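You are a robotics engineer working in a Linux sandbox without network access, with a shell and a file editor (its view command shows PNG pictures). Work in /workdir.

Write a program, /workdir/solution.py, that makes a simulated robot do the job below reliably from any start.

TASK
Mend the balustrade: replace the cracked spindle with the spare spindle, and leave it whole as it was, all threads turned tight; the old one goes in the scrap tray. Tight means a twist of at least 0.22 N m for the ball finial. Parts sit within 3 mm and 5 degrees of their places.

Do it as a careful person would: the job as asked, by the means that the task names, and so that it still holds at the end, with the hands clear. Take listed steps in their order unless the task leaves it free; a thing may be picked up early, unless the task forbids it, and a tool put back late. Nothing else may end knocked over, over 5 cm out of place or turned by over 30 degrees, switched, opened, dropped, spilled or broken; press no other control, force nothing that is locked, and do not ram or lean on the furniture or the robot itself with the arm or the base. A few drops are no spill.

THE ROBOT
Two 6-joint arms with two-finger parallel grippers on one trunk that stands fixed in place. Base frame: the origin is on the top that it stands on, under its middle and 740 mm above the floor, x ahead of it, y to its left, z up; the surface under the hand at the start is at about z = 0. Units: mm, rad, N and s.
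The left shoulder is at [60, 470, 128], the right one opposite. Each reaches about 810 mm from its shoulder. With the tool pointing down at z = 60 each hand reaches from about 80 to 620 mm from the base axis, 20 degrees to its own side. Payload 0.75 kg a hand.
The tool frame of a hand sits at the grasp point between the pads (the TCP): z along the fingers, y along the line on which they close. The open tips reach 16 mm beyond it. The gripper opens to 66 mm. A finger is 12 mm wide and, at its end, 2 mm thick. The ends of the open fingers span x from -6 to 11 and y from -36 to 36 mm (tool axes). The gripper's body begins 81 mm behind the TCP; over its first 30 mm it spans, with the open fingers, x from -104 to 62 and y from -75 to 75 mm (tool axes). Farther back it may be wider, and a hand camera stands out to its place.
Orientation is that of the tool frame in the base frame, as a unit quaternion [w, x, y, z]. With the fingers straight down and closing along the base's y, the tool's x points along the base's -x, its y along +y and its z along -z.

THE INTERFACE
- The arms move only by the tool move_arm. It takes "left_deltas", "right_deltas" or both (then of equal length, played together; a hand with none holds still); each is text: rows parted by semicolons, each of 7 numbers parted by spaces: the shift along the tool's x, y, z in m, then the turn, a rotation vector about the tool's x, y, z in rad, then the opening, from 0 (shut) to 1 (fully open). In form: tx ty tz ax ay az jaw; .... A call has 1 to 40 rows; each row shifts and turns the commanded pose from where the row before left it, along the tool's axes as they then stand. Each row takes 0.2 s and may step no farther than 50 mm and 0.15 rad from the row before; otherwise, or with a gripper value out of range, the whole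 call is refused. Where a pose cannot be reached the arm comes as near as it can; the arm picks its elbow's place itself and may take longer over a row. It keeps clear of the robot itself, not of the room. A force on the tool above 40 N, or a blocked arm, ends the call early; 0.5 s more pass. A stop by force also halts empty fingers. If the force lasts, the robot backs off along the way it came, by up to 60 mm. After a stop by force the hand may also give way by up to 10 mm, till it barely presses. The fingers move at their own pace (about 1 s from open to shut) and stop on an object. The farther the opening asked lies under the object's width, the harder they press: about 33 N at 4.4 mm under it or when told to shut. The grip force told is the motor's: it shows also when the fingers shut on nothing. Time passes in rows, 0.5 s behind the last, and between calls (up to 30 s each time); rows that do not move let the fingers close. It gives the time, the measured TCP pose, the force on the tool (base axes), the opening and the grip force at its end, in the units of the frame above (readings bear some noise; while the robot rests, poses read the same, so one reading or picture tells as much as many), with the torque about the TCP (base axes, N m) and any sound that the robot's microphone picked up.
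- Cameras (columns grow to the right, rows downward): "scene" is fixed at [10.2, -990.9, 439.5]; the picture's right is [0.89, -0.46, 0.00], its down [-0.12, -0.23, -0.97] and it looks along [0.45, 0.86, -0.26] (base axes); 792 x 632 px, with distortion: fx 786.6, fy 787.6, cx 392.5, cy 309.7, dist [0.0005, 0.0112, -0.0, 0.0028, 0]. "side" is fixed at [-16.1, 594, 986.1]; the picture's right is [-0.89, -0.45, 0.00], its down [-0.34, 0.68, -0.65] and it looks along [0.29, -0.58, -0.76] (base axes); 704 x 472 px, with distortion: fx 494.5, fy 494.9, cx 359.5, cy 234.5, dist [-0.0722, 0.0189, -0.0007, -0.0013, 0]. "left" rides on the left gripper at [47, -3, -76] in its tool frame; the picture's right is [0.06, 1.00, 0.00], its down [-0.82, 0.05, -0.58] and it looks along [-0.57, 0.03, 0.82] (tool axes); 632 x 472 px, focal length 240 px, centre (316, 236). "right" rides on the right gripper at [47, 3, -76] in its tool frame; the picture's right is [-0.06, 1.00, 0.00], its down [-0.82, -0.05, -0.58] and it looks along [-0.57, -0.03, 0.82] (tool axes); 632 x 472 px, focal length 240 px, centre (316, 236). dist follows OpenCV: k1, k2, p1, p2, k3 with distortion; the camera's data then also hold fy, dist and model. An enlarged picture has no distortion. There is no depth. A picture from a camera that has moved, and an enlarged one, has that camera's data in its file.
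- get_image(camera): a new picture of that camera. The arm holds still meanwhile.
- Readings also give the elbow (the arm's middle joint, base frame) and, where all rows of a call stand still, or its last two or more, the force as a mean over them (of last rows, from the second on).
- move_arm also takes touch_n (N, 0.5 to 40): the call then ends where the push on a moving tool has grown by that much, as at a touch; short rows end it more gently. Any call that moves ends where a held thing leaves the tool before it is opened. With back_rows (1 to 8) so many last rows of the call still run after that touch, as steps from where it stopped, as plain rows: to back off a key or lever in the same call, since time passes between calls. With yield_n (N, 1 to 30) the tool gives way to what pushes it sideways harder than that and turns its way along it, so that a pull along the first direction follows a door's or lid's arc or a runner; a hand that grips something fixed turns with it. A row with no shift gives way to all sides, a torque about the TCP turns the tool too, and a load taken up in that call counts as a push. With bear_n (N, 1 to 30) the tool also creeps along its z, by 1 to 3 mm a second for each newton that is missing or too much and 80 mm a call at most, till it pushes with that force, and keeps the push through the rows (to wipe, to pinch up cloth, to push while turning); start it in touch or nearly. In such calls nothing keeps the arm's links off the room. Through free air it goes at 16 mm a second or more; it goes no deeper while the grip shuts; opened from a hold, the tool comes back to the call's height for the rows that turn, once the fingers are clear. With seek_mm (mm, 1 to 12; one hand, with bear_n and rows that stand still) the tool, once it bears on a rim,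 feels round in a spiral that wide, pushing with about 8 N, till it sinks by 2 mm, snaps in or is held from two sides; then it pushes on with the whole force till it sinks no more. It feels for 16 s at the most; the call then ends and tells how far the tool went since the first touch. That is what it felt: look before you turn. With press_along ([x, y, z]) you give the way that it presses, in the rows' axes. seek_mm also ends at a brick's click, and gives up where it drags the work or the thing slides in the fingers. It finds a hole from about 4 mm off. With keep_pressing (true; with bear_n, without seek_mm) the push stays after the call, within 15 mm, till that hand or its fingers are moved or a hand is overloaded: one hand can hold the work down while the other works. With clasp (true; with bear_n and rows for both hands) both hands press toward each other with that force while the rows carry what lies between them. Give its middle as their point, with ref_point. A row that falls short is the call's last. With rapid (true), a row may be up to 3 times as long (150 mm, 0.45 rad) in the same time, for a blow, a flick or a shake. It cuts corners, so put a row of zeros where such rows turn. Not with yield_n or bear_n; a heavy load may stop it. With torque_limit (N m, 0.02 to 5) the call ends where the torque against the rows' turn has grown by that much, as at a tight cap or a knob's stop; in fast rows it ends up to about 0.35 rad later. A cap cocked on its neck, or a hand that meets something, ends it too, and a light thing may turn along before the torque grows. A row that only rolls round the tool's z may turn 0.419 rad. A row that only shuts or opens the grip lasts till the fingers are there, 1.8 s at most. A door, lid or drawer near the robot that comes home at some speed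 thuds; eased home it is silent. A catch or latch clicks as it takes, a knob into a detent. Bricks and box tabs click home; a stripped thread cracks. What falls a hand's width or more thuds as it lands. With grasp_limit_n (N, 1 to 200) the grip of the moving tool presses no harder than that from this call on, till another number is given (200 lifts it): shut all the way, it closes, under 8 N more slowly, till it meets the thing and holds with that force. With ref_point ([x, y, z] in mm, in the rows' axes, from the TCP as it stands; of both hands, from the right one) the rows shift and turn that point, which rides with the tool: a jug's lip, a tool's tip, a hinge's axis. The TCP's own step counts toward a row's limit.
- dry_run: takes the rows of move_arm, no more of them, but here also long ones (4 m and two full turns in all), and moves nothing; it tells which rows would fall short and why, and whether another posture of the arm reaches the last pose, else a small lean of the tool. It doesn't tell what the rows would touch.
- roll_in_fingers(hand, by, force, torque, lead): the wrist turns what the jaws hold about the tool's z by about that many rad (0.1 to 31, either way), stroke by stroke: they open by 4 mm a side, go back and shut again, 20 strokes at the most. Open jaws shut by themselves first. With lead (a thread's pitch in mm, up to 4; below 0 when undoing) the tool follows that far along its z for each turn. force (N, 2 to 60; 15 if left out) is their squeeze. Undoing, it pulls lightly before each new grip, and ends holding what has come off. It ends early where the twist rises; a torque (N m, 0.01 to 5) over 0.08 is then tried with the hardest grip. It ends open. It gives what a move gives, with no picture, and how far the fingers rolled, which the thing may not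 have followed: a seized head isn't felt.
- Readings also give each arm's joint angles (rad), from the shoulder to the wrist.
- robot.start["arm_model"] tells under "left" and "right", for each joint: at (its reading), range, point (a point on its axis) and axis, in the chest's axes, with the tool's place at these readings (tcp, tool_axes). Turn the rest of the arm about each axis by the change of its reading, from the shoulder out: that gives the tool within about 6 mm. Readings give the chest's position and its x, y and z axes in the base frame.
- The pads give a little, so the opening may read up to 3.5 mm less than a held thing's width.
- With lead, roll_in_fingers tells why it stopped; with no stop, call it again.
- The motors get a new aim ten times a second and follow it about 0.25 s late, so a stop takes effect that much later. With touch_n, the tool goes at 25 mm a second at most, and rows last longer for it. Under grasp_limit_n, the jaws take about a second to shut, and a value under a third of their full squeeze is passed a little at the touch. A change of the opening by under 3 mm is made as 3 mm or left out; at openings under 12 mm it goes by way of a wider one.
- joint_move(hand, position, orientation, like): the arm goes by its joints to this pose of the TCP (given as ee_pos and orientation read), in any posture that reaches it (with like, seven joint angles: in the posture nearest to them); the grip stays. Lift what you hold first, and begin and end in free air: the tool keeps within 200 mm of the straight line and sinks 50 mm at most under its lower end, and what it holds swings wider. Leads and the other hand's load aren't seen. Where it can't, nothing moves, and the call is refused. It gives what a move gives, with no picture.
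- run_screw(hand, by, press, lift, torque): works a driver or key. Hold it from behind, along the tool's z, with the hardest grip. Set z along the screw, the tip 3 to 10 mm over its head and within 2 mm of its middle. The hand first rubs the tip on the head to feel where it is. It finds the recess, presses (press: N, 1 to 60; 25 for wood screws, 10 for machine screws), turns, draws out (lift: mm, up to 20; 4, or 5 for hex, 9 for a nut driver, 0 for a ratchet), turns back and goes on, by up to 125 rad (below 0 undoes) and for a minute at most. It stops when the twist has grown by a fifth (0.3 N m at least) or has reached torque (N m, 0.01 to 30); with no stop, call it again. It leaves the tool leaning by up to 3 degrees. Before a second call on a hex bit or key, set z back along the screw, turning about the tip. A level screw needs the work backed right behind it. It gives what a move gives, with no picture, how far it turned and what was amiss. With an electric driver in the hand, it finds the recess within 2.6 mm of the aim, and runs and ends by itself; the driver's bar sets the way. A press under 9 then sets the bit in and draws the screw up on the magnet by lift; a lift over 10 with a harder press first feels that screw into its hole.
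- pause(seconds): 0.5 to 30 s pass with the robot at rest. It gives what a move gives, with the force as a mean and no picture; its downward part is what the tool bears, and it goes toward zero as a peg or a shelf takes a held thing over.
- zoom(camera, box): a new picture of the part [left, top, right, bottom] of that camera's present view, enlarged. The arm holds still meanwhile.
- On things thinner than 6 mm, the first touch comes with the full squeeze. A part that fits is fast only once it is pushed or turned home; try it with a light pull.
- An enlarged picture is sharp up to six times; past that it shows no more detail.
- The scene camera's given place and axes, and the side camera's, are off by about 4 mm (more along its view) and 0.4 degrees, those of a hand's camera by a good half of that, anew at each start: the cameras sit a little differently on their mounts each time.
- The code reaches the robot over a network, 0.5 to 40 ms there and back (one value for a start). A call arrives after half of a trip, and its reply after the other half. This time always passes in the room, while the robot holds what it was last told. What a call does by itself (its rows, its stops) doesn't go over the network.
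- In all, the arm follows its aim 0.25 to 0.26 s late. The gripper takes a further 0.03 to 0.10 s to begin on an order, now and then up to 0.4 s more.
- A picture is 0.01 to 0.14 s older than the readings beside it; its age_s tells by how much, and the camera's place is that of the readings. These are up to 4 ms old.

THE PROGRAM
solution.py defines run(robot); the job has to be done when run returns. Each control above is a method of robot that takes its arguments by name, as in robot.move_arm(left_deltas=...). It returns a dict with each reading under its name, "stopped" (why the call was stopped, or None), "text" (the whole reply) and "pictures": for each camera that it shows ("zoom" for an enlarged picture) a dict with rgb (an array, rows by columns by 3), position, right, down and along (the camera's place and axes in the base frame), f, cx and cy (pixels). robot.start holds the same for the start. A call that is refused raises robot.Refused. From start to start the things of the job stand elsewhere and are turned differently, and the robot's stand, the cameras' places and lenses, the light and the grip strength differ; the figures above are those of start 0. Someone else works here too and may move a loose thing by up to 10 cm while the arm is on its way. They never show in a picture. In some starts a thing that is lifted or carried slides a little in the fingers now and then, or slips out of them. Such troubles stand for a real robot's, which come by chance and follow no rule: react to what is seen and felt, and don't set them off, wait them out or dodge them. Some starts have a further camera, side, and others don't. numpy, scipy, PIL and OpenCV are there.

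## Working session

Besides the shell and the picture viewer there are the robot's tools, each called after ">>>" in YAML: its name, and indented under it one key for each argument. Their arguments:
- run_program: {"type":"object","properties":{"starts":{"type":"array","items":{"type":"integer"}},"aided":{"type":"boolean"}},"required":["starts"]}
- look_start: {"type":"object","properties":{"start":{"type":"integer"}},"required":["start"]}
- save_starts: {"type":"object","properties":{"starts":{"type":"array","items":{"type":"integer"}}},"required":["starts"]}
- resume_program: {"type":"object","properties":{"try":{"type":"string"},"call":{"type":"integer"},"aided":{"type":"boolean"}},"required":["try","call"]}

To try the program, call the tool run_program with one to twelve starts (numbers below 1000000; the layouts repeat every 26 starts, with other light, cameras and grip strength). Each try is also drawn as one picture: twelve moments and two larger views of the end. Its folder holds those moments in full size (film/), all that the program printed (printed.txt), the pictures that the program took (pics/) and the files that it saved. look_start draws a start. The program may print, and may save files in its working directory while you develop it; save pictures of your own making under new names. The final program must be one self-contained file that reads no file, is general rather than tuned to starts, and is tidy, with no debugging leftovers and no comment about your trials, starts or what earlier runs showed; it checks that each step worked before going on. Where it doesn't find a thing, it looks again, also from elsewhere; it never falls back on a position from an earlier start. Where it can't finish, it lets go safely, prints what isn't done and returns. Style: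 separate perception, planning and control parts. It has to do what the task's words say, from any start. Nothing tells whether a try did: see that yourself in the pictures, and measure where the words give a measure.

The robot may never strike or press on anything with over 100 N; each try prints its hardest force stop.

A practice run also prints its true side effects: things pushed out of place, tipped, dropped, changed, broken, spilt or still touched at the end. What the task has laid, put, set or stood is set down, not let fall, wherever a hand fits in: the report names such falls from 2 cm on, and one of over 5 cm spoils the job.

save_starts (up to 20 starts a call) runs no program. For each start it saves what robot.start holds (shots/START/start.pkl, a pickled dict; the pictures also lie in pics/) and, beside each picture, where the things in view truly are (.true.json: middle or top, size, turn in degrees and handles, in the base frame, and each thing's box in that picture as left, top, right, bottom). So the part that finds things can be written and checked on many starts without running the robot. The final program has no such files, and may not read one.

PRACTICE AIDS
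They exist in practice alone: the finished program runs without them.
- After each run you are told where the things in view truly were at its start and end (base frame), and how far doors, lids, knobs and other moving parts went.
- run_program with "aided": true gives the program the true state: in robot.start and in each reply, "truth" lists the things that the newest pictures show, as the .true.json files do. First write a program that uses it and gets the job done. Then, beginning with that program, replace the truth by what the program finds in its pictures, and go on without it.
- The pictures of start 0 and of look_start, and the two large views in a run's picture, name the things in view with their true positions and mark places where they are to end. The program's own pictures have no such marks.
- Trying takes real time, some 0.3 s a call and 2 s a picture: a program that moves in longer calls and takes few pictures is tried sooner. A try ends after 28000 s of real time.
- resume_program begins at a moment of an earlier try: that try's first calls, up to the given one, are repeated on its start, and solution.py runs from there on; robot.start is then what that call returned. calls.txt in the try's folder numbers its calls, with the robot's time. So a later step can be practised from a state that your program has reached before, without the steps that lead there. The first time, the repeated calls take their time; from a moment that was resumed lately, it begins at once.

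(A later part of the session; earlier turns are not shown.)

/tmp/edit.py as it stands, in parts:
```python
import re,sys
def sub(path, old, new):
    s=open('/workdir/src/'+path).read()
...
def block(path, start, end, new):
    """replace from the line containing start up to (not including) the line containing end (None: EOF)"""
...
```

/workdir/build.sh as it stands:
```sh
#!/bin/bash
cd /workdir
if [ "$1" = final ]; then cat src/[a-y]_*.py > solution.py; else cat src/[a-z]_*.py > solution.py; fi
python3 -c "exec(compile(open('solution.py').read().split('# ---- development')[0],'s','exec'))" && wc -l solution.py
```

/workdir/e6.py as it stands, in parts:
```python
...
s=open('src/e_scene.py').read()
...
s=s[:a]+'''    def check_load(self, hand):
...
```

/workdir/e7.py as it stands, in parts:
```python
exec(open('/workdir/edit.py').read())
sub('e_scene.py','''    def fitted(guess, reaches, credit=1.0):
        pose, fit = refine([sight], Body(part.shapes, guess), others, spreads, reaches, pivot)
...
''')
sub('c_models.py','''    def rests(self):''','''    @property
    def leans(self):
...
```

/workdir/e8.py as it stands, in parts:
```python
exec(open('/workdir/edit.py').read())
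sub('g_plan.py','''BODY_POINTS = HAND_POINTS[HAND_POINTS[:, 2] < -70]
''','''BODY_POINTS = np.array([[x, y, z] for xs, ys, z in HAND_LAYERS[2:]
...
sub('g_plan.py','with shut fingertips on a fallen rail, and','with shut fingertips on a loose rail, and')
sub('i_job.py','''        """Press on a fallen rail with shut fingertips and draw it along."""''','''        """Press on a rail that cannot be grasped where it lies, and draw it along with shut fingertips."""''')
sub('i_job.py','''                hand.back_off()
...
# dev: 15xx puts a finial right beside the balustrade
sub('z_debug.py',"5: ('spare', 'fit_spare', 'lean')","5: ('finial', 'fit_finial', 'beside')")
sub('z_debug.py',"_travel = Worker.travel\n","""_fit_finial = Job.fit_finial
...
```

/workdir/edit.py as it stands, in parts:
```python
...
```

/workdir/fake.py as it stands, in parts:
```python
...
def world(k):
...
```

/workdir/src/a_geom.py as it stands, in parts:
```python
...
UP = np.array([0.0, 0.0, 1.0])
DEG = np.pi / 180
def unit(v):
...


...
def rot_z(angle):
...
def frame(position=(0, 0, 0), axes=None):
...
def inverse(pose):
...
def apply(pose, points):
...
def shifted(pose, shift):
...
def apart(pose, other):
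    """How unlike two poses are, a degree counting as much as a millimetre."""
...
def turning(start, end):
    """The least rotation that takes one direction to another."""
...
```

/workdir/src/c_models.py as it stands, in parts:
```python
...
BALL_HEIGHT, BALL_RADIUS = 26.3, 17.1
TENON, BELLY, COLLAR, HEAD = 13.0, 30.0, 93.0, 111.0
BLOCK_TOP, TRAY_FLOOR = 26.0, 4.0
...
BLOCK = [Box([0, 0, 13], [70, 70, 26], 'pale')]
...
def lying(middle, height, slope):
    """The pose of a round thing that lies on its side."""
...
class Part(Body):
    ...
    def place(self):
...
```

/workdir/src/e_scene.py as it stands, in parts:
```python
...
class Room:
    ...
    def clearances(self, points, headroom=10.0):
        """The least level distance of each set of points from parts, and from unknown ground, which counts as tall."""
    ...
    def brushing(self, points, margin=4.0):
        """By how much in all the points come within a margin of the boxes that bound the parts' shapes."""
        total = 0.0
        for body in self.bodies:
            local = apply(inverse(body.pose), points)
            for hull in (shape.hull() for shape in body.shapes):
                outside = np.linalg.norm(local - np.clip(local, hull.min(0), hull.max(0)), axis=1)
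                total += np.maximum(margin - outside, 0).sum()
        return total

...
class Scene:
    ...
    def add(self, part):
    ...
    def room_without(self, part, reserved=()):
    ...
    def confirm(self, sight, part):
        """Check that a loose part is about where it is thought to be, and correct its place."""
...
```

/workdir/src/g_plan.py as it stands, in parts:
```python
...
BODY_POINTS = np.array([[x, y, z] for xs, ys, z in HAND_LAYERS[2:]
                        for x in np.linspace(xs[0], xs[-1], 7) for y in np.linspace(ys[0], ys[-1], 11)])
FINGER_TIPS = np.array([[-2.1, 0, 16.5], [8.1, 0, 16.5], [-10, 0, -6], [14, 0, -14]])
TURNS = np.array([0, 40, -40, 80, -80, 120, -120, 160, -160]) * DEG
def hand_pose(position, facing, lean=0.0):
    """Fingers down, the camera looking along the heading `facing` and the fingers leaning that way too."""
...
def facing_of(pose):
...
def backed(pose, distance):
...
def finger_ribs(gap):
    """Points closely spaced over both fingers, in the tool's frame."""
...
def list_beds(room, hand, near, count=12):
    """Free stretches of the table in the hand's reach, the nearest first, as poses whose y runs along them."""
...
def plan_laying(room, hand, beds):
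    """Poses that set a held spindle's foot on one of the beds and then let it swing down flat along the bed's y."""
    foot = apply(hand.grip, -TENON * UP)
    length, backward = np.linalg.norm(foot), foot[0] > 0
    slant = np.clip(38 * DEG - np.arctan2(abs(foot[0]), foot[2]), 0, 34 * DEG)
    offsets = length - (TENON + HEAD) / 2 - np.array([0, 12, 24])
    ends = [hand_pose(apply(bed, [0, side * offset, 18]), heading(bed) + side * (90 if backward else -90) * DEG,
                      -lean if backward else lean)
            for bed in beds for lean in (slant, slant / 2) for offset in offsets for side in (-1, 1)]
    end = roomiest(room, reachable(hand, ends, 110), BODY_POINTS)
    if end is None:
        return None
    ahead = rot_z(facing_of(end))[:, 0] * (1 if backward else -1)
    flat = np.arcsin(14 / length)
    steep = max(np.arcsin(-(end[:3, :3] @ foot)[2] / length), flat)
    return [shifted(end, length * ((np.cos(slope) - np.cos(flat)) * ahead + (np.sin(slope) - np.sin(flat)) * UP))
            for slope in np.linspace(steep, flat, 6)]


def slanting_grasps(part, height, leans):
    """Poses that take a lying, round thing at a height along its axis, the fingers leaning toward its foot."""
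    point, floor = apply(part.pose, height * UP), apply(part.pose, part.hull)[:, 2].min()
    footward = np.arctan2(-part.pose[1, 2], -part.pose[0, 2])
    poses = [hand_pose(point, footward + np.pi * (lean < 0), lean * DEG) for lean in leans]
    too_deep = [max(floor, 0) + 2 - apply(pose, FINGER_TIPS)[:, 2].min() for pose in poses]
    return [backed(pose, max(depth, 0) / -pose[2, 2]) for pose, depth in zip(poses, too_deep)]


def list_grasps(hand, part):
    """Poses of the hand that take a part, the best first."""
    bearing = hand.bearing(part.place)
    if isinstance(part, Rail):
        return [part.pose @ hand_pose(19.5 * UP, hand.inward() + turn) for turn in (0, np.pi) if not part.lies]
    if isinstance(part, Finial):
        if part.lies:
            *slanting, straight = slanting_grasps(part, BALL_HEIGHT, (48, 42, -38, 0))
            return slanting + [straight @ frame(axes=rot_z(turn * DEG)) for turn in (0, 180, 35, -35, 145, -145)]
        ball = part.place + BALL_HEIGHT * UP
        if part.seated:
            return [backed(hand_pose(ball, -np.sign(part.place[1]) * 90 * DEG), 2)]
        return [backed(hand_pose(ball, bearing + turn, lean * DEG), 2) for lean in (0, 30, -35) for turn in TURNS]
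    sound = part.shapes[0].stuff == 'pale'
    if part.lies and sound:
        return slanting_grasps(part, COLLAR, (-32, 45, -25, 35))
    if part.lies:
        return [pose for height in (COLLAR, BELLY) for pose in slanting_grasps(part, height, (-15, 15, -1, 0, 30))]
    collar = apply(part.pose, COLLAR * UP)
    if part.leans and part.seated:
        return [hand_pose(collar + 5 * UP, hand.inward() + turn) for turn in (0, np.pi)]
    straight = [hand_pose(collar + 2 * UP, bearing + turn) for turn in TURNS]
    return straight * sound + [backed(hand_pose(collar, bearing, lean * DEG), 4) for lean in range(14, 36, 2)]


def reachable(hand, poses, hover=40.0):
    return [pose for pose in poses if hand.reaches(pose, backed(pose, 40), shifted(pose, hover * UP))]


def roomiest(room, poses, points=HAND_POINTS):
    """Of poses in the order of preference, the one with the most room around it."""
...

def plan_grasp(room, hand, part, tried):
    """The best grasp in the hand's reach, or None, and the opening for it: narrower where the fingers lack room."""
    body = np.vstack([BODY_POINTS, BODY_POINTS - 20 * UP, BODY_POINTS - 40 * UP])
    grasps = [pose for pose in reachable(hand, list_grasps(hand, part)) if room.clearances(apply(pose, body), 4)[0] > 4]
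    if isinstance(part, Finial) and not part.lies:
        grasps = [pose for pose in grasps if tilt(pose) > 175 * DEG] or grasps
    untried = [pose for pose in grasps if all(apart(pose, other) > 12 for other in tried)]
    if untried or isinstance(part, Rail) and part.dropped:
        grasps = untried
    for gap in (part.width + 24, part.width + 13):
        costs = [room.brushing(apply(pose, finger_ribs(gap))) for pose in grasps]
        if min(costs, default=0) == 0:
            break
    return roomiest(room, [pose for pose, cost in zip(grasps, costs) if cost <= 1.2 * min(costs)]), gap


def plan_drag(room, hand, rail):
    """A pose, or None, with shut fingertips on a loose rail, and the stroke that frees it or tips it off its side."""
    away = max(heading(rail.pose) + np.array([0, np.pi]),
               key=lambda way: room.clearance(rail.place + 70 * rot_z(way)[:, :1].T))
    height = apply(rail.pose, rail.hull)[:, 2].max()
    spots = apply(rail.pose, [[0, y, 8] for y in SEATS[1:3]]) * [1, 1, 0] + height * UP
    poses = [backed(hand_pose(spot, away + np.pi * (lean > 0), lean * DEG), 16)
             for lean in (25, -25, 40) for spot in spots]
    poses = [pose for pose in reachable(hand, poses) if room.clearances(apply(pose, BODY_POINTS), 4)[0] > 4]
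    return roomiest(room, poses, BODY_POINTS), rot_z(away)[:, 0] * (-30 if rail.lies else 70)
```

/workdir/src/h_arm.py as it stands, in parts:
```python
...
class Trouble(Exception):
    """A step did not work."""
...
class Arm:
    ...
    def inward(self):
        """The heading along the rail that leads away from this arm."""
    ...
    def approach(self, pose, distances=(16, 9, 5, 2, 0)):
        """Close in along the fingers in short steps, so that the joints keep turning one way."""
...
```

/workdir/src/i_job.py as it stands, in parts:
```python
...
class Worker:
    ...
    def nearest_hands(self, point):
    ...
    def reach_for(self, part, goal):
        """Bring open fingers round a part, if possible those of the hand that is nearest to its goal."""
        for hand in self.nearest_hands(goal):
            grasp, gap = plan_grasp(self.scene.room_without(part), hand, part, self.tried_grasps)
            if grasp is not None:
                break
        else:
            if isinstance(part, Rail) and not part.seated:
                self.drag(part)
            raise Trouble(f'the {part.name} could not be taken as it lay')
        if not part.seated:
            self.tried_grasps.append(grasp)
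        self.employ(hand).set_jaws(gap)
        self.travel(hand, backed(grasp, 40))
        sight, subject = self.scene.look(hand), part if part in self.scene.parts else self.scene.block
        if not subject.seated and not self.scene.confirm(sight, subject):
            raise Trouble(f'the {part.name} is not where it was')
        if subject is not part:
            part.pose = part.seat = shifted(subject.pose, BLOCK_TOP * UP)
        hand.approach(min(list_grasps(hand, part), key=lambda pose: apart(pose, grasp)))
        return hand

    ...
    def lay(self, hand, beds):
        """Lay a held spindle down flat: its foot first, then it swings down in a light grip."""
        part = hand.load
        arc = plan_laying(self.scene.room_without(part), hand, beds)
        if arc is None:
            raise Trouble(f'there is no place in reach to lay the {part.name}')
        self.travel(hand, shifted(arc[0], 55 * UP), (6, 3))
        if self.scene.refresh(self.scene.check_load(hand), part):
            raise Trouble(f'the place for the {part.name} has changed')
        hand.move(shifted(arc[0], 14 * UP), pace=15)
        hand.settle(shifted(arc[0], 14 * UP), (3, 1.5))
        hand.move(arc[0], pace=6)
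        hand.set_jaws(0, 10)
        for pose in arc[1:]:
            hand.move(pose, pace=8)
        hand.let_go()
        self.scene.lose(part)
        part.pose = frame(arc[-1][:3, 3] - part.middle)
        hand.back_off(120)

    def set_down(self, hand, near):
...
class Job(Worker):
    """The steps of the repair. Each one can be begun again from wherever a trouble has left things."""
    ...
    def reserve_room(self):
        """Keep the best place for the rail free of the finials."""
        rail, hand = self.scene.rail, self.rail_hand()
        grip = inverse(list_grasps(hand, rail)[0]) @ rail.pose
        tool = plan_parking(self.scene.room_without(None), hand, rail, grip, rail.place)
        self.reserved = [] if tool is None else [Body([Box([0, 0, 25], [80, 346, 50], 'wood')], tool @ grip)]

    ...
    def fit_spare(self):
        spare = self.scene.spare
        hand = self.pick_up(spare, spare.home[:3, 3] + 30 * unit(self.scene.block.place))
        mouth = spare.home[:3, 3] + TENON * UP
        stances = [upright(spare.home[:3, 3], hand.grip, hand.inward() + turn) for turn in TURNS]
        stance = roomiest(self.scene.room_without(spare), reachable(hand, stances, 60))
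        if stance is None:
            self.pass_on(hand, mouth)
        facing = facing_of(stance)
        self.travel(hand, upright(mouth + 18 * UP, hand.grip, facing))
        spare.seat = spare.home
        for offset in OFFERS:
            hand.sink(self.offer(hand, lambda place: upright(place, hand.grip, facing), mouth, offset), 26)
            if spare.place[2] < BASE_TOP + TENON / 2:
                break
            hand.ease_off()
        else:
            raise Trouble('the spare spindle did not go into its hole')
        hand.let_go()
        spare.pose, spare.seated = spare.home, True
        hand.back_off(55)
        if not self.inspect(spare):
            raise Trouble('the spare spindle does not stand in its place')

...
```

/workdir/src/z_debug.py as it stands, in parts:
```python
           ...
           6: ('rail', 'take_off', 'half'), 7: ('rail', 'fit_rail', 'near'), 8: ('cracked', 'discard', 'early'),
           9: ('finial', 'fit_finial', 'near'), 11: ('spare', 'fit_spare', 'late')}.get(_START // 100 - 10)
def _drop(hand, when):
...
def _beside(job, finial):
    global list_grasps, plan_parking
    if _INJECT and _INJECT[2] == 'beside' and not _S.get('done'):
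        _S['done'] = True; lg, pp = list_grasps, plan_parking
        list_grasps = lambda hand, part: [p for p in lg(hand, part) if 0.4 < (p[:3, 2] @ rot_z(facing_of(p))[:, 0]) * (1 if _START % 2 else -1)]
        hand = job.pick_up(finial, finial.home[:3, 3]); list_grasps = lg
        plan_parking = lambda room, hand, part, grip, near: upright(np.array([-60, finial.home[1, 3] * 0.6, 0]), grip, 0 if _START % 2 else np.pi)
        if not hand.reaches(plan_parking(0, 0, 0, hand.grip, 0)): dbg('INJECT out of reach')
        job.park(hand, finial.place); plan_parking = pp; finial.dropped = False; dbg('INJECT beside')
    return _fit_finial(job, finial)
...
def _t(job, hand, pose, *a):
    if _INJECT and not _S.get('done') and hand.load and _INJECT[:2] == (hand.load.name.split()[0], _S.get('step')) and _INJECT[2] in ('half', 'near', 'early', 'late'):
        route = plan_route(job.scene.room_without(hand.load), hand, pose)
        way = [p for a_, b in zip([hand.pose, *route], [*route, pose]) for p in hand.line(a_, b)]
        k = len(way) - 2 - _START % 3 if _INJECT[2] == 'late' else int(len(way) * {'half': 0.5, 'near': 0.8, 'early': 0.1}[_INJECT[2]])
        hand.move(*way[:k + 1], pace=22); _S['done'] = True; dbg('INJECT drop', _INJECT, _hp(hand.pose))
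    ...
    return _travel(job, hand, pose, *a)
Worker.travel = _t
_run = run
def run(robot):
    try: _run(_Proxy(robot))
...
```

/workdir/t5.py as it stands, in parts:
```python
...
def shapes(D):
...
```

```bash
cd /workdir && cat > t_lying.py <<'E'
exec(open('/workdir/fake.py').read())
import collections, time
rng=np.random.default_rng(1); tally=collections.defaultdict(lambda:[0,0,0]); t0=time.time()
for k in (0,2,4,7):
    job,B,T=world(k); s=job.scene
    s.parts=[s.frame]+[s.spindles[i] for i in (0,2,3)]; p=s.spare; p.dropped=True; room=s.room_without(p); n=0
    while n<40:
        mid=np.array([rng.uniform(-120,140),rng.uniform(-170,60),0]); turn=rng.uniform(0,2*np.pi)
        pose=frame(mid,rot_z(turn))@lying(49,10.5,0); ax=apply(pose,np.outer(np.linspace(-13,111,20),UP))
        over=(ax[:,0]>-40)&(ax[:,0]<80)&(abs(ax[:,1])<185)
        if over.any():
            if not -28<mid[0]<68: continue
            pose=shifted(pose,22*UP)
            if min(np.hypot(ax[:,0],ax[:,1]-y).min() for y in (-145,-87,29,87,145))<21 or ax[:,1].min()<-155: continue
        if np.hypot(*(ax+B)[:,:2].T).min()<90: continue
        n+=1; p.pose=pose; g=None
        for h in job.nearest_hands(np.array([0,-29,0])):
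            g,gap=plan_grasp(room,h,p,[])
            if g is not None: break
        t=tally['base' if over.any() else 'table']; t[0]+=1; t[1]+=g is not None
        if g is not None: t[2]+=room.brushing(apply(g,finger_ribs(gap)),1.0)>8
        else: print(k,'none: head',ax[-1,:2].round(),'foot',ax[0,:2].round())
print({a:'%d poses, %d with a grasp, %d of them touching'%tuple(b) for a,b in tally.items()},'%.0f s'%(time.time()-t0))
E
python3 t_lying.py | tail -1
python3 - <<'E'
exec(open('/workdir/edit.py').read())
sub('g_plan.py','''def list_grasps(hand, part):''','''def rolled(part, grasps):
    """Grasps of a lying spindle, and the same turned about its axis to keep the hand off what stands beside it."""
    return [shifted(part.pose @ frame(axes=rot_z(roll)) @ inverse(part.pose) @ pose, 8 * abs(np.sin(roll)) * UP)
            for roll in np.array([0, 14, -14, 28, -28]) * DEG for pose in grasps]


def list_grasps(hand, part):''')
sub('g_plan.py','''        return slanting_grasps(part, COLLAR, (-32, 45, -25, 35))
    if part.lies:
        return [pose for height in (COLLAR, BELLY) for pose in slanting_grasps(part, height, (-15, 15, -1, 0, 30))]
''','''        return rolled(part, slanting_grasps(part, COLLAR, (-32, 45, -25, 35)))
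    if part.lies:
        leans = (-15, 15, -1, 0, 30)
        return rolled(part, slanting_grasps(part, COLLAR, leans) + slanting_grasps(part, BELLY, leans))
''')
sub('g_plan.py','''        grasps = untried
''','''        grasps = untried
    grasps = [pose for pose in grasps if all(abs(pose[2, 1]) < abs(other[2, 1]) + 0.1 for other in grasps)]
''')
sub('g_plan.py','''    """The best grasp in the hand's reach, or None, and the opening for it: narrower where the fingers lack room."""''','''    """The best grasp in the hand's reach, or None, and the opening for it: narrower where the fingers lack room.

    A grasp that has been tried comes last, and the fingers close along as level a line as there is room for."""''')
sub('e_scene.py','''        """By how much in all the points come within a margin of the boxes that bound the parts' shapes."""
        total = 0.0
''','''        """By how much in all the points lie under the table's top or within a margin of the parts' bounding boxes."""
        total = np.maximum(-points[:, 2], 0).sum()
''')
E
python3 t_lying.py
```

```text
{'base': '62 poses, 29 with a grasp, 1 of them touching', 'table': '98 poses, 62 with a grasp, 3 of them touching'} 7 s
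0 none: head [-54.  15.] foot [-153.  -60.]
0 none: head [-83.  39.] foot [-144.  -69.]
0 none: head [30. -0.] foot [  88. -110.]
0 none: head [190. -74.] foot [  89. -146.]
0 none: head [-36.  66.] foot [-15. -56.]
0 none: head [ 19. -37.] foot [-57.  61.]
0 none: head [ -56. -155.] foot [-166.  -99.]
0 none: head [ 20. -65.] foot [ 113. -148.]
0 none: head [36. 30.] foot [ 62. -91.]
0 none: head [32. 33.] foot [ 57. -89.]
2 none: head [  32. -120.] foot [-0.  0.]
2 none: head [28.  5.] foot [  56. -116.]
2 none: head [ 11. -17.] foot [108.  60.]
2 none: head [  26. -122.] foot [ 88. -15.]
2 none: head [ 37. -97.] foot [95. 13.]
2 none: head [ 23. 105.] foot [ 25. -19.]
2 none: head [-54. -92.] foot [-176. -115.]
2 none: head [ -51. -132.] foot [-175. -131.]
2 none: head [ -48. -118.] foot [-156. -181.]
2 none: head [189.  28.] foot [ 81. -32.]
2 none: head [19.  6.] foot [  48. -115.]
2 none: head [-45. -11.] foot [-142.  -88.]
2 none: head [-51. -93.] foot [-75.  29.]
2 none: head [-40. -42.] foot [ -73. -162.]
4 none: head [ -65. -118.] foot [-156. -202.]
4 none: head [-55.  72.] foot [-146.  -12.]
4 none: head [-59. 101.] foot [-81. -21.]
4 none: head [ 36. 103.] foot [ 70. -17.]
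4 none: head [ 11. -36.] foot [83. 65.]
4 none: head [-47. 107.] foot [-112.    1.]
4 none: head [ -52. -118.] foot [-168. -161.]
4 none: head [-57. -62.] foot [-180.  -43.]
4 none: head [14. 62.] foot [115. -10.]
4 none: head [-47. -84.] foot [-69.  38.]
7 none: head [ 17. -11.] foot [  65. -125.]
7 none: head [  49. -105.] foot [77. 16.]
7 none: head [ -64. -128.] foot [-149.  -37.]
7 none: head [-67.   9.] foot [-163.   88.]
7 none: head [-74.  42.] foot [-131.  -68.]
7 none: head [24. 78.] foot [101. -19.]
{'base': '62 poses, 43 with a grasp, 9 of them touching', 'table': '98 poses, 77 with a grasp, 4 of them touching'} 28 s
```

```bash
cd /workdir && python3 - <<'E'
exec(open('/workdir/edit.py').read())
s=open('src/g_plan.py').read()
a=s.index('def slanting_grasps'); b=s.index('def reachable')
s=s[:a]+'''def slanting_grasps(part, height, leans, way=-1):
    """Poses that take a lying, round thing at a height along its axis.

    The fingers lean toward its foot or, if the way is 1, toward its head."""
    point, floor = apply(part.pose, height * UP), apply(part.pose, part.hull)[:, 2].min()
    toward = np.arctan2(way * part.pose[1, 2], way * part.pose[0, 2])
    poses = [hand_pose(point, toward + np.pi * (lean < 0), lean * DEG) for lean in leans]
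    too_deep = [max(floor, 0) + 2 - apply(pose, FINGER_TIPS)[:, 2].min() for pose in poses]
    return [backed(pose, max(depth, 0) / -pose[2, 2]) for pose, depth in zip(poses, too_deep)]


def rolled(part, grasps):
    """Tiers of a lying spindle's grasps, turned ever farther about its axis to keep off what stands beside it."""
    return [[shifted(part.pose @ frame(axes=rot_z(side * roll)) @ inverse(part.pose) @ pose, 8 * np.sin(roll) * UP)
             for pose in grasps for side in (-1, 1) if roll or side > 0] for roll in (0, 14 * DEG, 28 * DEG)]


def list_grasps(hand, part):
    """Tiers of the hand's poses that take a part, the best first."""
    bearing = hand.bearing(part.place)
    if isinstance(part, Rail):
        return [[part.pose @ hand_pose(19.5 * UP, hand.inward() + turn) for turn in (0, np.pi) if not part.lies]]
    if isinstance(part, Finial):
        if part.lies:
            *slanting, straight = slanting_grasps(part, BALL_HEIGHT, (48, 42, -38, 0))
            return [slanting + [straight @ frame(axes=rot_z(turn * DEG)) for turn in (0, 180, 35, -35, 145, -145)]]
        ball = part.place + BALL_HEIGHT * UP
        if part.seated:
            return [[backed(hand_pose(ball, -np.sign(part.place[1]) * 90 * DEG), 2)]]
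        return [[backed(hand_pose(ball, bearing + turn, lean * DEG), 2) for lean in leans for turn in TURNS]
                for leans in ([0], [30, -35])]
    sound = part.shapes[0].stuff == 'pale'
    if part.lies:
        leans = (-32, 45, -25, 35) if sound else (-15, 15, -1, 0, 30)
        by_collar, by_belly = (slanting_grasps(part, height, leans) for height in (COLLAR, BELLY))
        from_foot = [pose for height in (BELLY, HEEL) for pose in slanting_grasps(part, height, (-20, 20, -35, 40), 1)]
        return rolled(part, by_collar + by_belly * (not sound)) + rolled(part, from_foot + by_belly * sound)
    collar = apply(part.pose, COLLAR * UP)
    if part.leans and part.seated:
        return [[hand_pose(collar + 5 * UP, hand.inward() + turn) for turn in (0, np.pi)]]
    straight = [hand_pose(collar + 2 * UP, bearing + turn) for turn in TURNS]
    return [straight * sound + [backed(hand_pose(collar, bearing, lean * DEG), 4) for lean in range(14, 36, 2)]]


'''+s[b:]
a=s.index('def plan_grasp'); b=s.index('def plan_drag')
s=s[:a]+'''def plan_grasp(room, hand, part, tried):
    """The best grasp in the hand's reach, or None, and the opening for it: narrower where the fingers lack room."""
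    def brushings(poses, gap):
        ribs = finger_ribs(gap)
        return [room.brushing(apply(pose, ribs)) for pose in poses]

    body = np.vstack([BODY_POINTS, BODY_POINTS - 20 * UP, BODY_POINTS - 40 * UP])
    tiers = [reachable(hand, [pose for pose in tier if room.clearances(apply(pose, body), 4)[0] > 4])
             for tier in list_grasps(hand, part)]
    untried = [[pose for pose in tier if all(apart(pose, other) > 12 for other in tried)] for tier in tiers]
    if any(untried) or isinstance(part, Rail) and part.dropped:
        tiers = untried
    wide, narrow = part.width + 24, part.width + 13
    grasps = tiers[np.argmin([min(brushings(tier, narrow), default=np.inf) + 40 * k for k, tier in enumerate(tiers)])]
    gap = wide if 0 in brushings(grasps, wide) else narrow
    costs = brushings(grasps, gap)
    return roomiest(room, [pose for pose, cost in zip(grasps, costs) if cost <= 1.2 * min(costs)]), gap


'''+s[b:]
open('src/g_plan.py','w').write(s)
sub('c_models.py','TENON, BELLY, COLLAR, HEAD = 13.0, 30.0, 93.0, 111.0','TENON, HEEL, BELLY, COLLAR, HEAD = 13.0, 6.0, 30.0, 93.0, 111.0')
sub('g_plan.py','''    """Poses that set a held spindle's foot on one of the beds and then let it swing down flat along the bed's y."""
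    foot = apply(hand.grip, -TENON * UP)
    length, backward = np.linalg.norm(foot), foot[0] > 0
    slant = np.clip(38 * DEG - np.arctan2(abs(foot[0]), foot[2]), 0, 34 * DEG)
''','''    """Poses that set a held spindle's lower tip on one of the beds and let it swing down flat along the bed's y."""
    foot, head = apply(hand.grip, [-TENON * UP, HEAD * UP])
    tip = foot if foot[2] > head[2] - 15 else head
    length, backward = np.linalg.norm(tip), tip[0] > 0
    slant = np.clip(38 * DEG - np.arctan2(abs(tip[0]), tip[2]), 0, 34 * DEG)
''')
sub('g_plan.py','(end[:3, :3] @ foot)','(end[:3, :3] @ tip)')
sub('i_job.py','''"""Lay a held spindle down flat: its foot first, then it swings down in a light grip."""''','''"""Lay a held spindle down flat: one tip first, then it swings down in a light grip."""''')
sub('i_job.py','''        if not subject.seated and not self.scene.confirm(sight, subject):
''','''        end_on = isinstance(part, Spindle) and part.lies
        if not (subject.seated or self.scene.confirm(sight, subject) or end_on):
''')
sub('i_job.py','''hand.approach(min(list_grasps(hand, part), key=lambda pose: apart(pose, grasp)))''','''hand.approach(min(sum(list_grasps(hand, part), []), key=lambda pose: apart(pose, grasp)))''')
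sub('i_job.py','inverse(list_grasps(hand, rail)[0])','inverse(list_grasps(hand, rail)[0][0])')
sub('i_job.py','''        mouth = spare.home[:3, 3] + TENON * UP
''','''        if inverse(hand.grip)[2, 3] < (BELLY + COLLAR) / 2:
            self.set_down(hand, self.scene.block.place)
            raise Trouble('the spare spindle could not be taken by its collar')
        mouth = spare.home[:3, 3] + TENON * UP
''')
sub('z_debug.py','''[p for p in lg(hand, part) if 0.4 < (p[:3, 2] @ rot_z(facing_of(p))[:, 0]) * (1 if _START % 2 else -1)]''','''[[p for p in sum(lg(hand, part), []) if 0.4 < (p[:3, 2] @ rot_z(facing_of(p))[:, 0]) * (1 if _START % 2 else -1)]]''')
E
python3 - <<'E'
s=open('/workdir/t_lying.py').read()
s=s.replace("room=s.room_without(p); n=0","s.block.shapes=BLOCK; s.block.pose=frame((np.array(T['drilled block']['centre'])-B)*[1,1,0]) if 'drilled block' in T else frame((0,-280,0)); s.add(s.block); room=s.room_without(p); n=0")
s=s.replace("        else: print(k","""        if g is not None and (inverse(p.pose)@g)[2,3]<61:
            h.load,h.grip=p,inverse(g)@p.pose; arc=plan_laying(room,h,list_beds(room,h,s.block.place)); h.load=None; u=tally['shifted']; u[0]+=1
            if arc is not None:
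                tip=max(apply(h.grip,[-TENON*UP,HEAD*UP]),key=lambda e:e[2]); ax2=(arc[0]@h.grip)[:3,2]*[1,1,0]; ax2=unit(ax2)
                p.pose=frame(arc[-1][:3,3]*[1,1,0]+10.5*UP,turning(UP,ax2))@frame(-(inverse(h.grip))[2,3]*UP)
                g2,gap=plan_grasp(room,h,p,[]); u[1]+= g2 is not None and (inverse(p.pose)@g2)[2,3]>61
        if g is None: print(k""")
open('/workdir/t_lying.py','w').write(s)
E
python3 t_lying.py
```

```text
0 none: head [-36.  66.] foot [-15. -56.]
2 none: head [  32. -120.] foot [-0.  0.]
{'base': '62 poses, 60 with a grasp, 11 of them touching', 'shifted': '62 poses, 62 with a grasp, 0 of them touching', 'table': '98 poses, 98 with a grasp, 0 of them touching'} 156 s
```

```bash
cd /workdir && python3 - <<'E'
exec(open('/workdir/edit.py').read())
sub('z_debug.py',"""11: ('spare', 'fit_spare', 'late')}""","""11: ('spare', 'fit_spare', 'late'), 12: ('spare', 'fit_spare', 'late')}""")
sub('z_debug.py',"""k = len(way) - 2 - _START % 3 if""","""k = len(way) - 2 - (_START % 3 if _START < 2200 else 4 + _START % 9) if""")
sub('z_debug.py',"""_run = run
""","""if 2100 <= _START < 2300:
    _steps = Job.steps
    def _short(job):
        for s in _steps(job):
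            if s[0] == 'put the rail back': job.through = True; return
            yield s
    Job.steps = _short
_run = run
""")
E
./build.sh
```

```text
2293 solution.py
```

>>> run_program:
  starts: [2101,2120,2108,2114,2201,2203,2205,2207]
  aided: true

```text
start 2101: the program ran to its end; ended at 1485 s after 1207 calls; force stops 0; side effects: none; picture: runs/039_start2101/film.png
truly, at the start (base frame, mm): spindle middle [235.0, -13.0, 71.0], turned -90.0 degrees; spindle middle [235.0, -71.0, 71.0], turned -90.0 degrees; spare spindle middle [191.0, -375.0, 75.0], turned -100.0 degrees; spindle middle [235.0, -187.0, 71.0], turned -90.0 degrees; top rail middle [235.0, -100.0, 130.0], turned -90.0 degrees; ball finial middle [235.0, 45.0, 159.0], turned -90.0 degrees; ball finial middle [235.0, -245.0, 159.0], turned -90.0 degrees; cracked spindle middle [235.0, -129.0, 71.0], turned -90.0 degrees; gallery scrap top [235.0, 245.0, 4.0], turned -90.0 degrees; leaflet middle [471.0, -421.0, 133.0], turned -82.0 degrees; drilled block middle [191.0, -375.0, 13.0], turned -100.0 degrees; scrap tray middle [235.0, 245.0, 18.0], turned -90.0 degrees
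truly, at the end (base frame, mm): spindle middle [235.0, -13.0, 71.0], turned -90.0 degrees; spindle middle [235.0, -71.0, 71.0], turned -89.0 degrees; spare spindle middle [235.0, -129.0, 71.0], turned -31.0 degrees; spindle middle [235.0, -187.0, 71.0], turned -90.0 degrees; top rail middle [98.0, -137.0, 8.0], turned -110.0 degrees; ball finial middle [389.0, 83.0, 22.0], turned -14.0 degrees; ball finial middle [388.0, -108.0, 22.0], turned 29.0 degrees; cracked spindle middle [234.0, 250.0, 14.0], turned -2.0 degrees; gallery scrap top [235.0, 245.0, 4.0], turned -90.0 degrees; leaflet middle [448.0, -437.0, 133.0], turned -77.0 degrees; drilled block middle [191.0, -375.0, 13.0], turned -100.0 degrees; scrap tray middle [235.0, 245.0, 18.0], turned -90.0 degrees

start 2120: the program ran to its end; ended at 878 s after 511 calls; force stops 0; side effects: none; picture: runs/039_start2120/film.png
truly, at the start (base frame, mm): spindle middle [285.0, 37.0, 71.0], turned -90.0 degrees; spindle middle [285.0, -21.0, 71.0], turned -90.0 degrees; spare spindle middle [218.0, -281.0, 75.0], turned -104.0 degrees; spindle middle [285.0, -137.0, 71.0], turned -90.0 degrees; top rail middle [285.0, -50.0, 130.0], turned -90.0 degrees; ball finial middle [285.0, 95.0, 159.0], turned -90.0 degrees; ball finial middle [285.0, -195.0, 159.0], turned -90.0 degrees; cracked spindle middle [285.0, -79.0, 71.0], turned -90.0 degrees; gallery scrap top [285.0, 295.0, 4.0], turned -90.0 degrees; drilled block middle [218.0, -281.0, 13.0], turned -104.0 degrees; scrap tray middle [285.0, 295.0, 18.0], turned -90.0 degrees
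truly, at the end (base frame, mm): spindle middle [285.0, 37.0, 71.0], turned -90.0 degrees; spindle middle [285.0, -21.0, 71.0], turned -90.0 degrees; spare spindle middle [122.0, -235.0, 10.0], turned 2.0 degrees; spindle middle [285.0, -137.0, 71.0], turned -90.0 degrees; top rail middle [440.0, -129.0, 8.0], turned -90.0 degrees; ball finial middle [139.0, 102.0, 22.0], turned -14.0 degrees; ball finial middle [328.0, -349.0, 22.0], turned -11.0 degrees; cracked spindle middle [286.0, 301.0, 14.0], turned -3.0 degrees; gallery scrap top [285.0, 295.0, 4.0], turned -90.0 degrees; drilled block middle [218.0, -281.0, 13.0], turned -104.0 degrees; scrap tray middle [285.0, 295.0, 18.0], turned -90.0 degrees
Not done: fit the spare spindle, as the spare spindle did not come between the fingers.
Not done: the later steps, so the balustrade is not mended.

start 2108: the program ran to its end; ended at 845 s after 494 calls; force stops 0; side effects: none; picture: runs/039_start2108/film.png
truly, at the start (base frame, mm): spindle middle [285.0, -13.0, 71.0], turned -90.0 degrees; spindle middle [285.0, -71.0, 71.0], turned -90.0 degrees; spare spindle middle [321.0, -404.0, 75.0], turned -120.0 degrees; spindle middle [285.0, -187.0, 71.0], turned -90.0 degrees; top rail middle [285.0, -100.0, 130.0], turned -90.0 degrees; ball finial middle [285.0, 45.0, 159.0], turned -90.0 degrees; ball finial middle [285.0, -245.0, 159.0], turned -90.0 degrees; cracked spindle middle [285.0, -129.0, 71.0], turned -90.0 degrees; gallery scrap top [285.0, 245.0, 4.0], turned -90.0 degrees; drilled block middle [321.0, -404.0, 13.0], turned -120.0 degrees; scrap tray middle [285.0, 245.0, 18.0], turned -90.0 degrees; leaflet middle [527.0, -413.0, 133.0], turned -87.0 degrees
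truly, at the end (base frame, mm): spindle middle [285.0, -13.0, 71.0], turned -90.0 degrees; spindle middle [285.0, -71.0, 71.0], turned -91.0 degrees; spare spindle middle [285.0, -129.0, 71.0], turned -40.0 degrees; spindle middle [285.0, -187.0, 71.0], turned -90.0 degrees; top rail middle [156.0, -97.0, 8.0], turned -90.0 degrees; ball finial middle [429.0, 111.0, 22.0], turned -15.0 degrees; ball finial middle [287.0, -556.0, 22.0], turned -14.0 degrees; cracked spindle middle [284.0, 249.0, 14.0], turned -3.0 degrees; gallery scrap top [285.0, 245.0, 4.0], turned -90.0 degrees; drilled block middle [321.0, -404.0, 13.0], turned -120.0 degrees; scrap tray middle [285.0, 245.0, 18.0], turned -90.0 degrees; leaflet middle [527.0, -413.0, 133.0], turned -87.0 degrees

start 2114: the program ran to its end; ended at 906 s after 558 calls; force stops 1, the hardest at 47 N; side effects: none; picture: runs/039_start2114/film.png
truly, at the start (base frame, mm): spindle middle [235.0, -13.0, 71.0], turned -90.0 degrees; spindle middle [235.0, -71.0, 71.0], turned -90.0 degrees; spare spindle middle [309.0, -367.0, 75.0], turned -96.0 degrees; spindle middle [235.0, -187.0, 71.0], turned -90.0 degrees; top rail middle [235.0, -100.0, 130.0], turned -90.0 degrees; ball finial middle [235.0, 45.0, 159.0], turned -90.0 degrees; ball finial middle [235.0, -245.0, 159.0], turned -90.0 degrees; cracked spindle middle [235.0, -129.0, 71.0], turned -90.0 degrees; gallery scrap top [235.0, 245.0, 4.0], turned -90.0 degrees; drilled block middle [309.0, -367.0, 13.0], turned -96.0 degrees; leaflet middle [481.0, -431.0, 133.0], turned -90.0 degrees; scrap tray middle [235.0, 245.0, 18.0], turned -90.0 degrees
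truly, at the end (base frame, mm): spindle middle [235.0, -13.0, 71.0], turned -90.0 degrees; spindle middle [235.0, -71.0, 71.0], turned -92.0 degrees; spare spindle middle [235.0, -129.0, 71.0], turned -166.0 degrees; spindle middle [235.0, -187.0, 71.0], turned -90.0 degrees; top rail middle [88.0, -148.0, 8.0], turned -110.0 degrees; ball finial middle [389.0, 81.0, 22.0], turned -18.0 degrees; ball finial middle [388.0, -117.0, 22.0], turned 26.0 degrees; cracked spindle middle [237.0, 252.0, 14.0], turned -3.0 degrees; gallery scrap top [235.0, 245.0, 4.0], turned -90.0 degrees; drilled block middle [309.0, -367.0, 13.0], turned -96.0 degrees; leaflet middle [481.0, -431.0, 133.0], turned -90.0 degrees; scrap tray middle [235.0, 245.0, 18.0], turned -90.0 degrees

start 2201: the program ran to its end; ended at 718 s after 422 calls; force stops 0; side effects: none; picture: runs/039_start2201/film.png
truly, at the start (base frame, mm): spindle middle [285.0, 37.0, 71.0], turned -90.0 degrees; spindle middle [285.0, -21.0, 71.0], turned -90.0 degrees; spare spindle middle [231.0, -323.0, 75.0], turned -122.0 degrees; spindle middle [285.0, -137.0, 71.0], turned -90.0 degrees; top rail middle [285.0, -50.0, 130.0], turned -90.0 degrees; ball finial middle [285.0, 95.0, 159.0], turned -90.0 degrees; ball finial middle [285.0, -195.0, 159.0], turned -90.0 degrees; cracked spindle middle [285.0, -79.0, 71.0], turned -90.0 degrees; gallery scrap top [285.0, 295.0, 4.0], turned -90.0 degrees; drilled block middle [231.0, -323.0, 13.0], turned -122.0 degrees; scrap tray middle [285.0, 295.0, 18.0], turned -90.0 degrees
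truly, at the end (base frame, mm): spindle middle [285.0, 37.0, 71.0], turned -90.0 degrees; spindle middle [285.0, -21.0, 71.0], turned -90.0 degrees; spare spindle middle [286.0, -79.0, 71.0], turned 13.0 degrees; spindle middle [285.0, -137.0, 71.0], turned -90.0 degrees; top rail middle [148.0, -118.0, 8.0], turned -90.0 degrees; ball finial middle [438.0, 134.0, 22.0], turned -14.0 degrees; ball finial middle [427.0, -127.0, 22.0], turned -55.0 degrees; cracked spindle middle [285.0, 302.0, 14.0], turned -3.0 degrees; gallery scrap top [285.0, 295.0, 4.0], turned -90.0 degrees; drilled block middle [230.0, -324.0, 13.0], turned -122.0 degrees; scrap tray middle [285.0, 295.0, 18.0], turned -90.0 degrees; leaflet middle [581.0, -441.0, 133.0], turned -83.0 degrees

start 2203: the program ran to its end; ended at 712 s after 420 calls; force stops 0; side effects: none; picture: runs/039_start2203/film.png
truly, at the start (base frame, mm): spindle middle [285.0, 37.0, 71.0], turned -90.0 degrees; spindle middle [285.0, -21.0, 71.0], turned -90.0 degrees; spare spindle middle [189.0, -319.0, 75.0], turned -111.0 degrees; spindle middle [285.0, -137.0, 71.0], turned -90.0 degrees; top rail middle [285.0, -50.0, 130.0], turned -90.0 degrees; ball finial middle [285.0, 95.0, 159.0], turned -90.0 degrees; ball finial middle [285.0, -195.0, 159.0], turned -90.0 degrees; cracked spindle middle [285.0, -79.0, 71.0], turned -90.0 degrees; gallery scrap top [285.0, 295.0, 4.0], turned -90.0 degrees; scrap tray middle [285.0, 295.0, 18.0], turned -90.0 degrees; drilled block middle [189.0, -319.0, 13.0], turned -111.0 degrees
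truly, at the end (base frame, mm): spindle middle [285.0, 37.0, 71.0], turned -90.0 degrees; spindle middle [285.0, -21.0, 71.0], turned -90.0 degrees; spare spindle middle [285.0, -79.0, 71.0], turned 0.0 degrees; spindle middle [285.0, -137.0, 71.0], turned -90.0 degrees; top rail middle [148.0, -99.0, 8.0], turned -110.0 degrees; ball finial middle [138.0, 152.0, 22.0], turned -16.0 degrees; ball finial middle [438.0, -128.0, 22.0], turned 25.0 degrees; cracked spindle middle [285.0, 300.0, 14.0], turned -3.0 degrees; gallery scrap top [285.0, 295.0, 4.0], turned -90.0 degrees; drilled block middle [188.0, -319.0, 13.0], turned -111.0 degrees; scrap tray middle [285.0, 295.0, 18.0], turned -90.0 degrees; leaflet middle [529.0, -449.0, 133.0], turned -82.0 degrees

start 2205: the program ran to its end; ended at 746 s after 428 calls; force stops 0; side effects: none; picture: runs/039_start2205/film.png
truly, at the start (base frame, mm): spindle middle [235.0, -13.0, 71.0], turned -90.0 degrees; spindle middle [235.0, -71.0, 71.0], turned -90.0 degrees; spare spindle middle [191.0, -375.0, 75.0], turned -100.0 degrees; spindle middle [235.0, -187.0, 71.0], turned -90.0 degrees; top rail middle [235.0, -100.0, 130.0], turned -90.0 degrees; ball finial middle [235.0, 45.0, 159.0], turned -90.0 degrees; ball finial middle [235.0, -245.0, 159.0], turned -90.0 degrees; cracked spindle middle [235.0, -129.0, 71.0], turned -90.0 degrees; gallery scrap top [235.0, 245.0, 4.0], turned -90.0 degrees; leaflet middle [471.0, -421.0, 133.0], turned -82.0 degrees; drilled block middle [191.0, -375.0, 13.0], turned -100.0 degrees; scrap tray middle [235.0, 245.0, 18.0], turned -90.0 degrees
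truly, at the end (base frame, mm): spindle middle [235.0, -13.0, 71.0], turned -90.0 degrees; spindle middle [235.0, -71.0, 71.0], turned -90.0 degrees; spare spindle middle [235.0, -129.0, 71.0], turned 83.0 degrees; spindle middle [235.0, -187.0, 71.0], turned -90.0 degrees; top rail middle [99.0, -148.0, 8.0], turned -110.0 degrees; ball finial middle [379.0, 112.0, 22.0], turned -19.0 degrees; ball finial middle [389.0, -108.0, 22.0], turned 29.0 degrees; cracked spindle middle [235.0, 254.0, 14.0], turned -3.0 degrees; gallery scrap top [236.0, 245.0, 4.0], turned -90.0 degrees; drilled block middle [191.0, -376.0, 13.0], turned -100.0 degrees; leaflet middle [471.0, -421.0, 133.0], turned -82.0 degrees; scrap tray middle [236.0, 245.0, 18.0], turned -90.0 degrees

start 2207: the program ran to its end; ended at 698 s after 411 calls; force stops 0; side effects: none; picture: runs/039_start2207/film.png
truly, at the start (base frame, mm): spindle middle [285.0, 37.0, 71.0], turned -90.0 degrees; spindle middle [285.0, -21.0, 71.0], turned -90.0 degrees; spare spindle middle [269.0, -358.0, 75.0], turned -125.0 degrees; spindle middle [285.0, -137.0, 71.0], turned -90.0 degrees; top rail middle [285.0, -50.0, 130.0], turned -90.0 degrees; ball finial middle [285.0, 95.0, 159.0], turned -90.0 degrees; ball finial middle [285.0, -195.0, 159.0], turned -90.0 degrees; cracked spindle middle [285.0, -79.0, 71.0], turned -90.0 degrees; gallery scrap top [285.0, 295.0, 4.0], turned -90.0 degrees; scrap tray middle [285.0, 295.0, 18.0], turned -90.0 degrees; drilled block middle [269.0, -358.0, 13.0], turned -125.0 degrees; leaflet middle [521.0, -441.0, 133.0], turned -99.0 degrees
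truly, at the end (base frame, mm): spindle middle [285.0, 37.0, 71.0], turned -90.0 degrees; spindle middle [285.0, -21.0, 71.0], turned -90.0 degrees; spare spindle middle [285.0, -79.0, 71.0], turned -86.0 degrees; spindle middle [285.0, -137.0, 71.0], turned -90.0 degrees; top rail middle [157.0, -67.0, 8.0], turned -90.0 degrees; ball finial middle [437.0, 132.0, 22.0], turned -12.0 degrees; ball finial middle [417.0, -118.0, 22.0], turned -55.0 degrees; cracked spindle middle [283.0, 299.0, 14.0], turned -3.0 degrees; gallery scrap top [285.0, 295.0, 4.0], turned -90.0 degrees; drilled block middle [269.0, -358.0, 13.0], turned -125.0 degrees; scrap tray middle [285.0, 295.0, 18.0], turned -90.0 degrees; leaflet middle [521.0, -441.0, 133.0], turned -99.0 degrees
```

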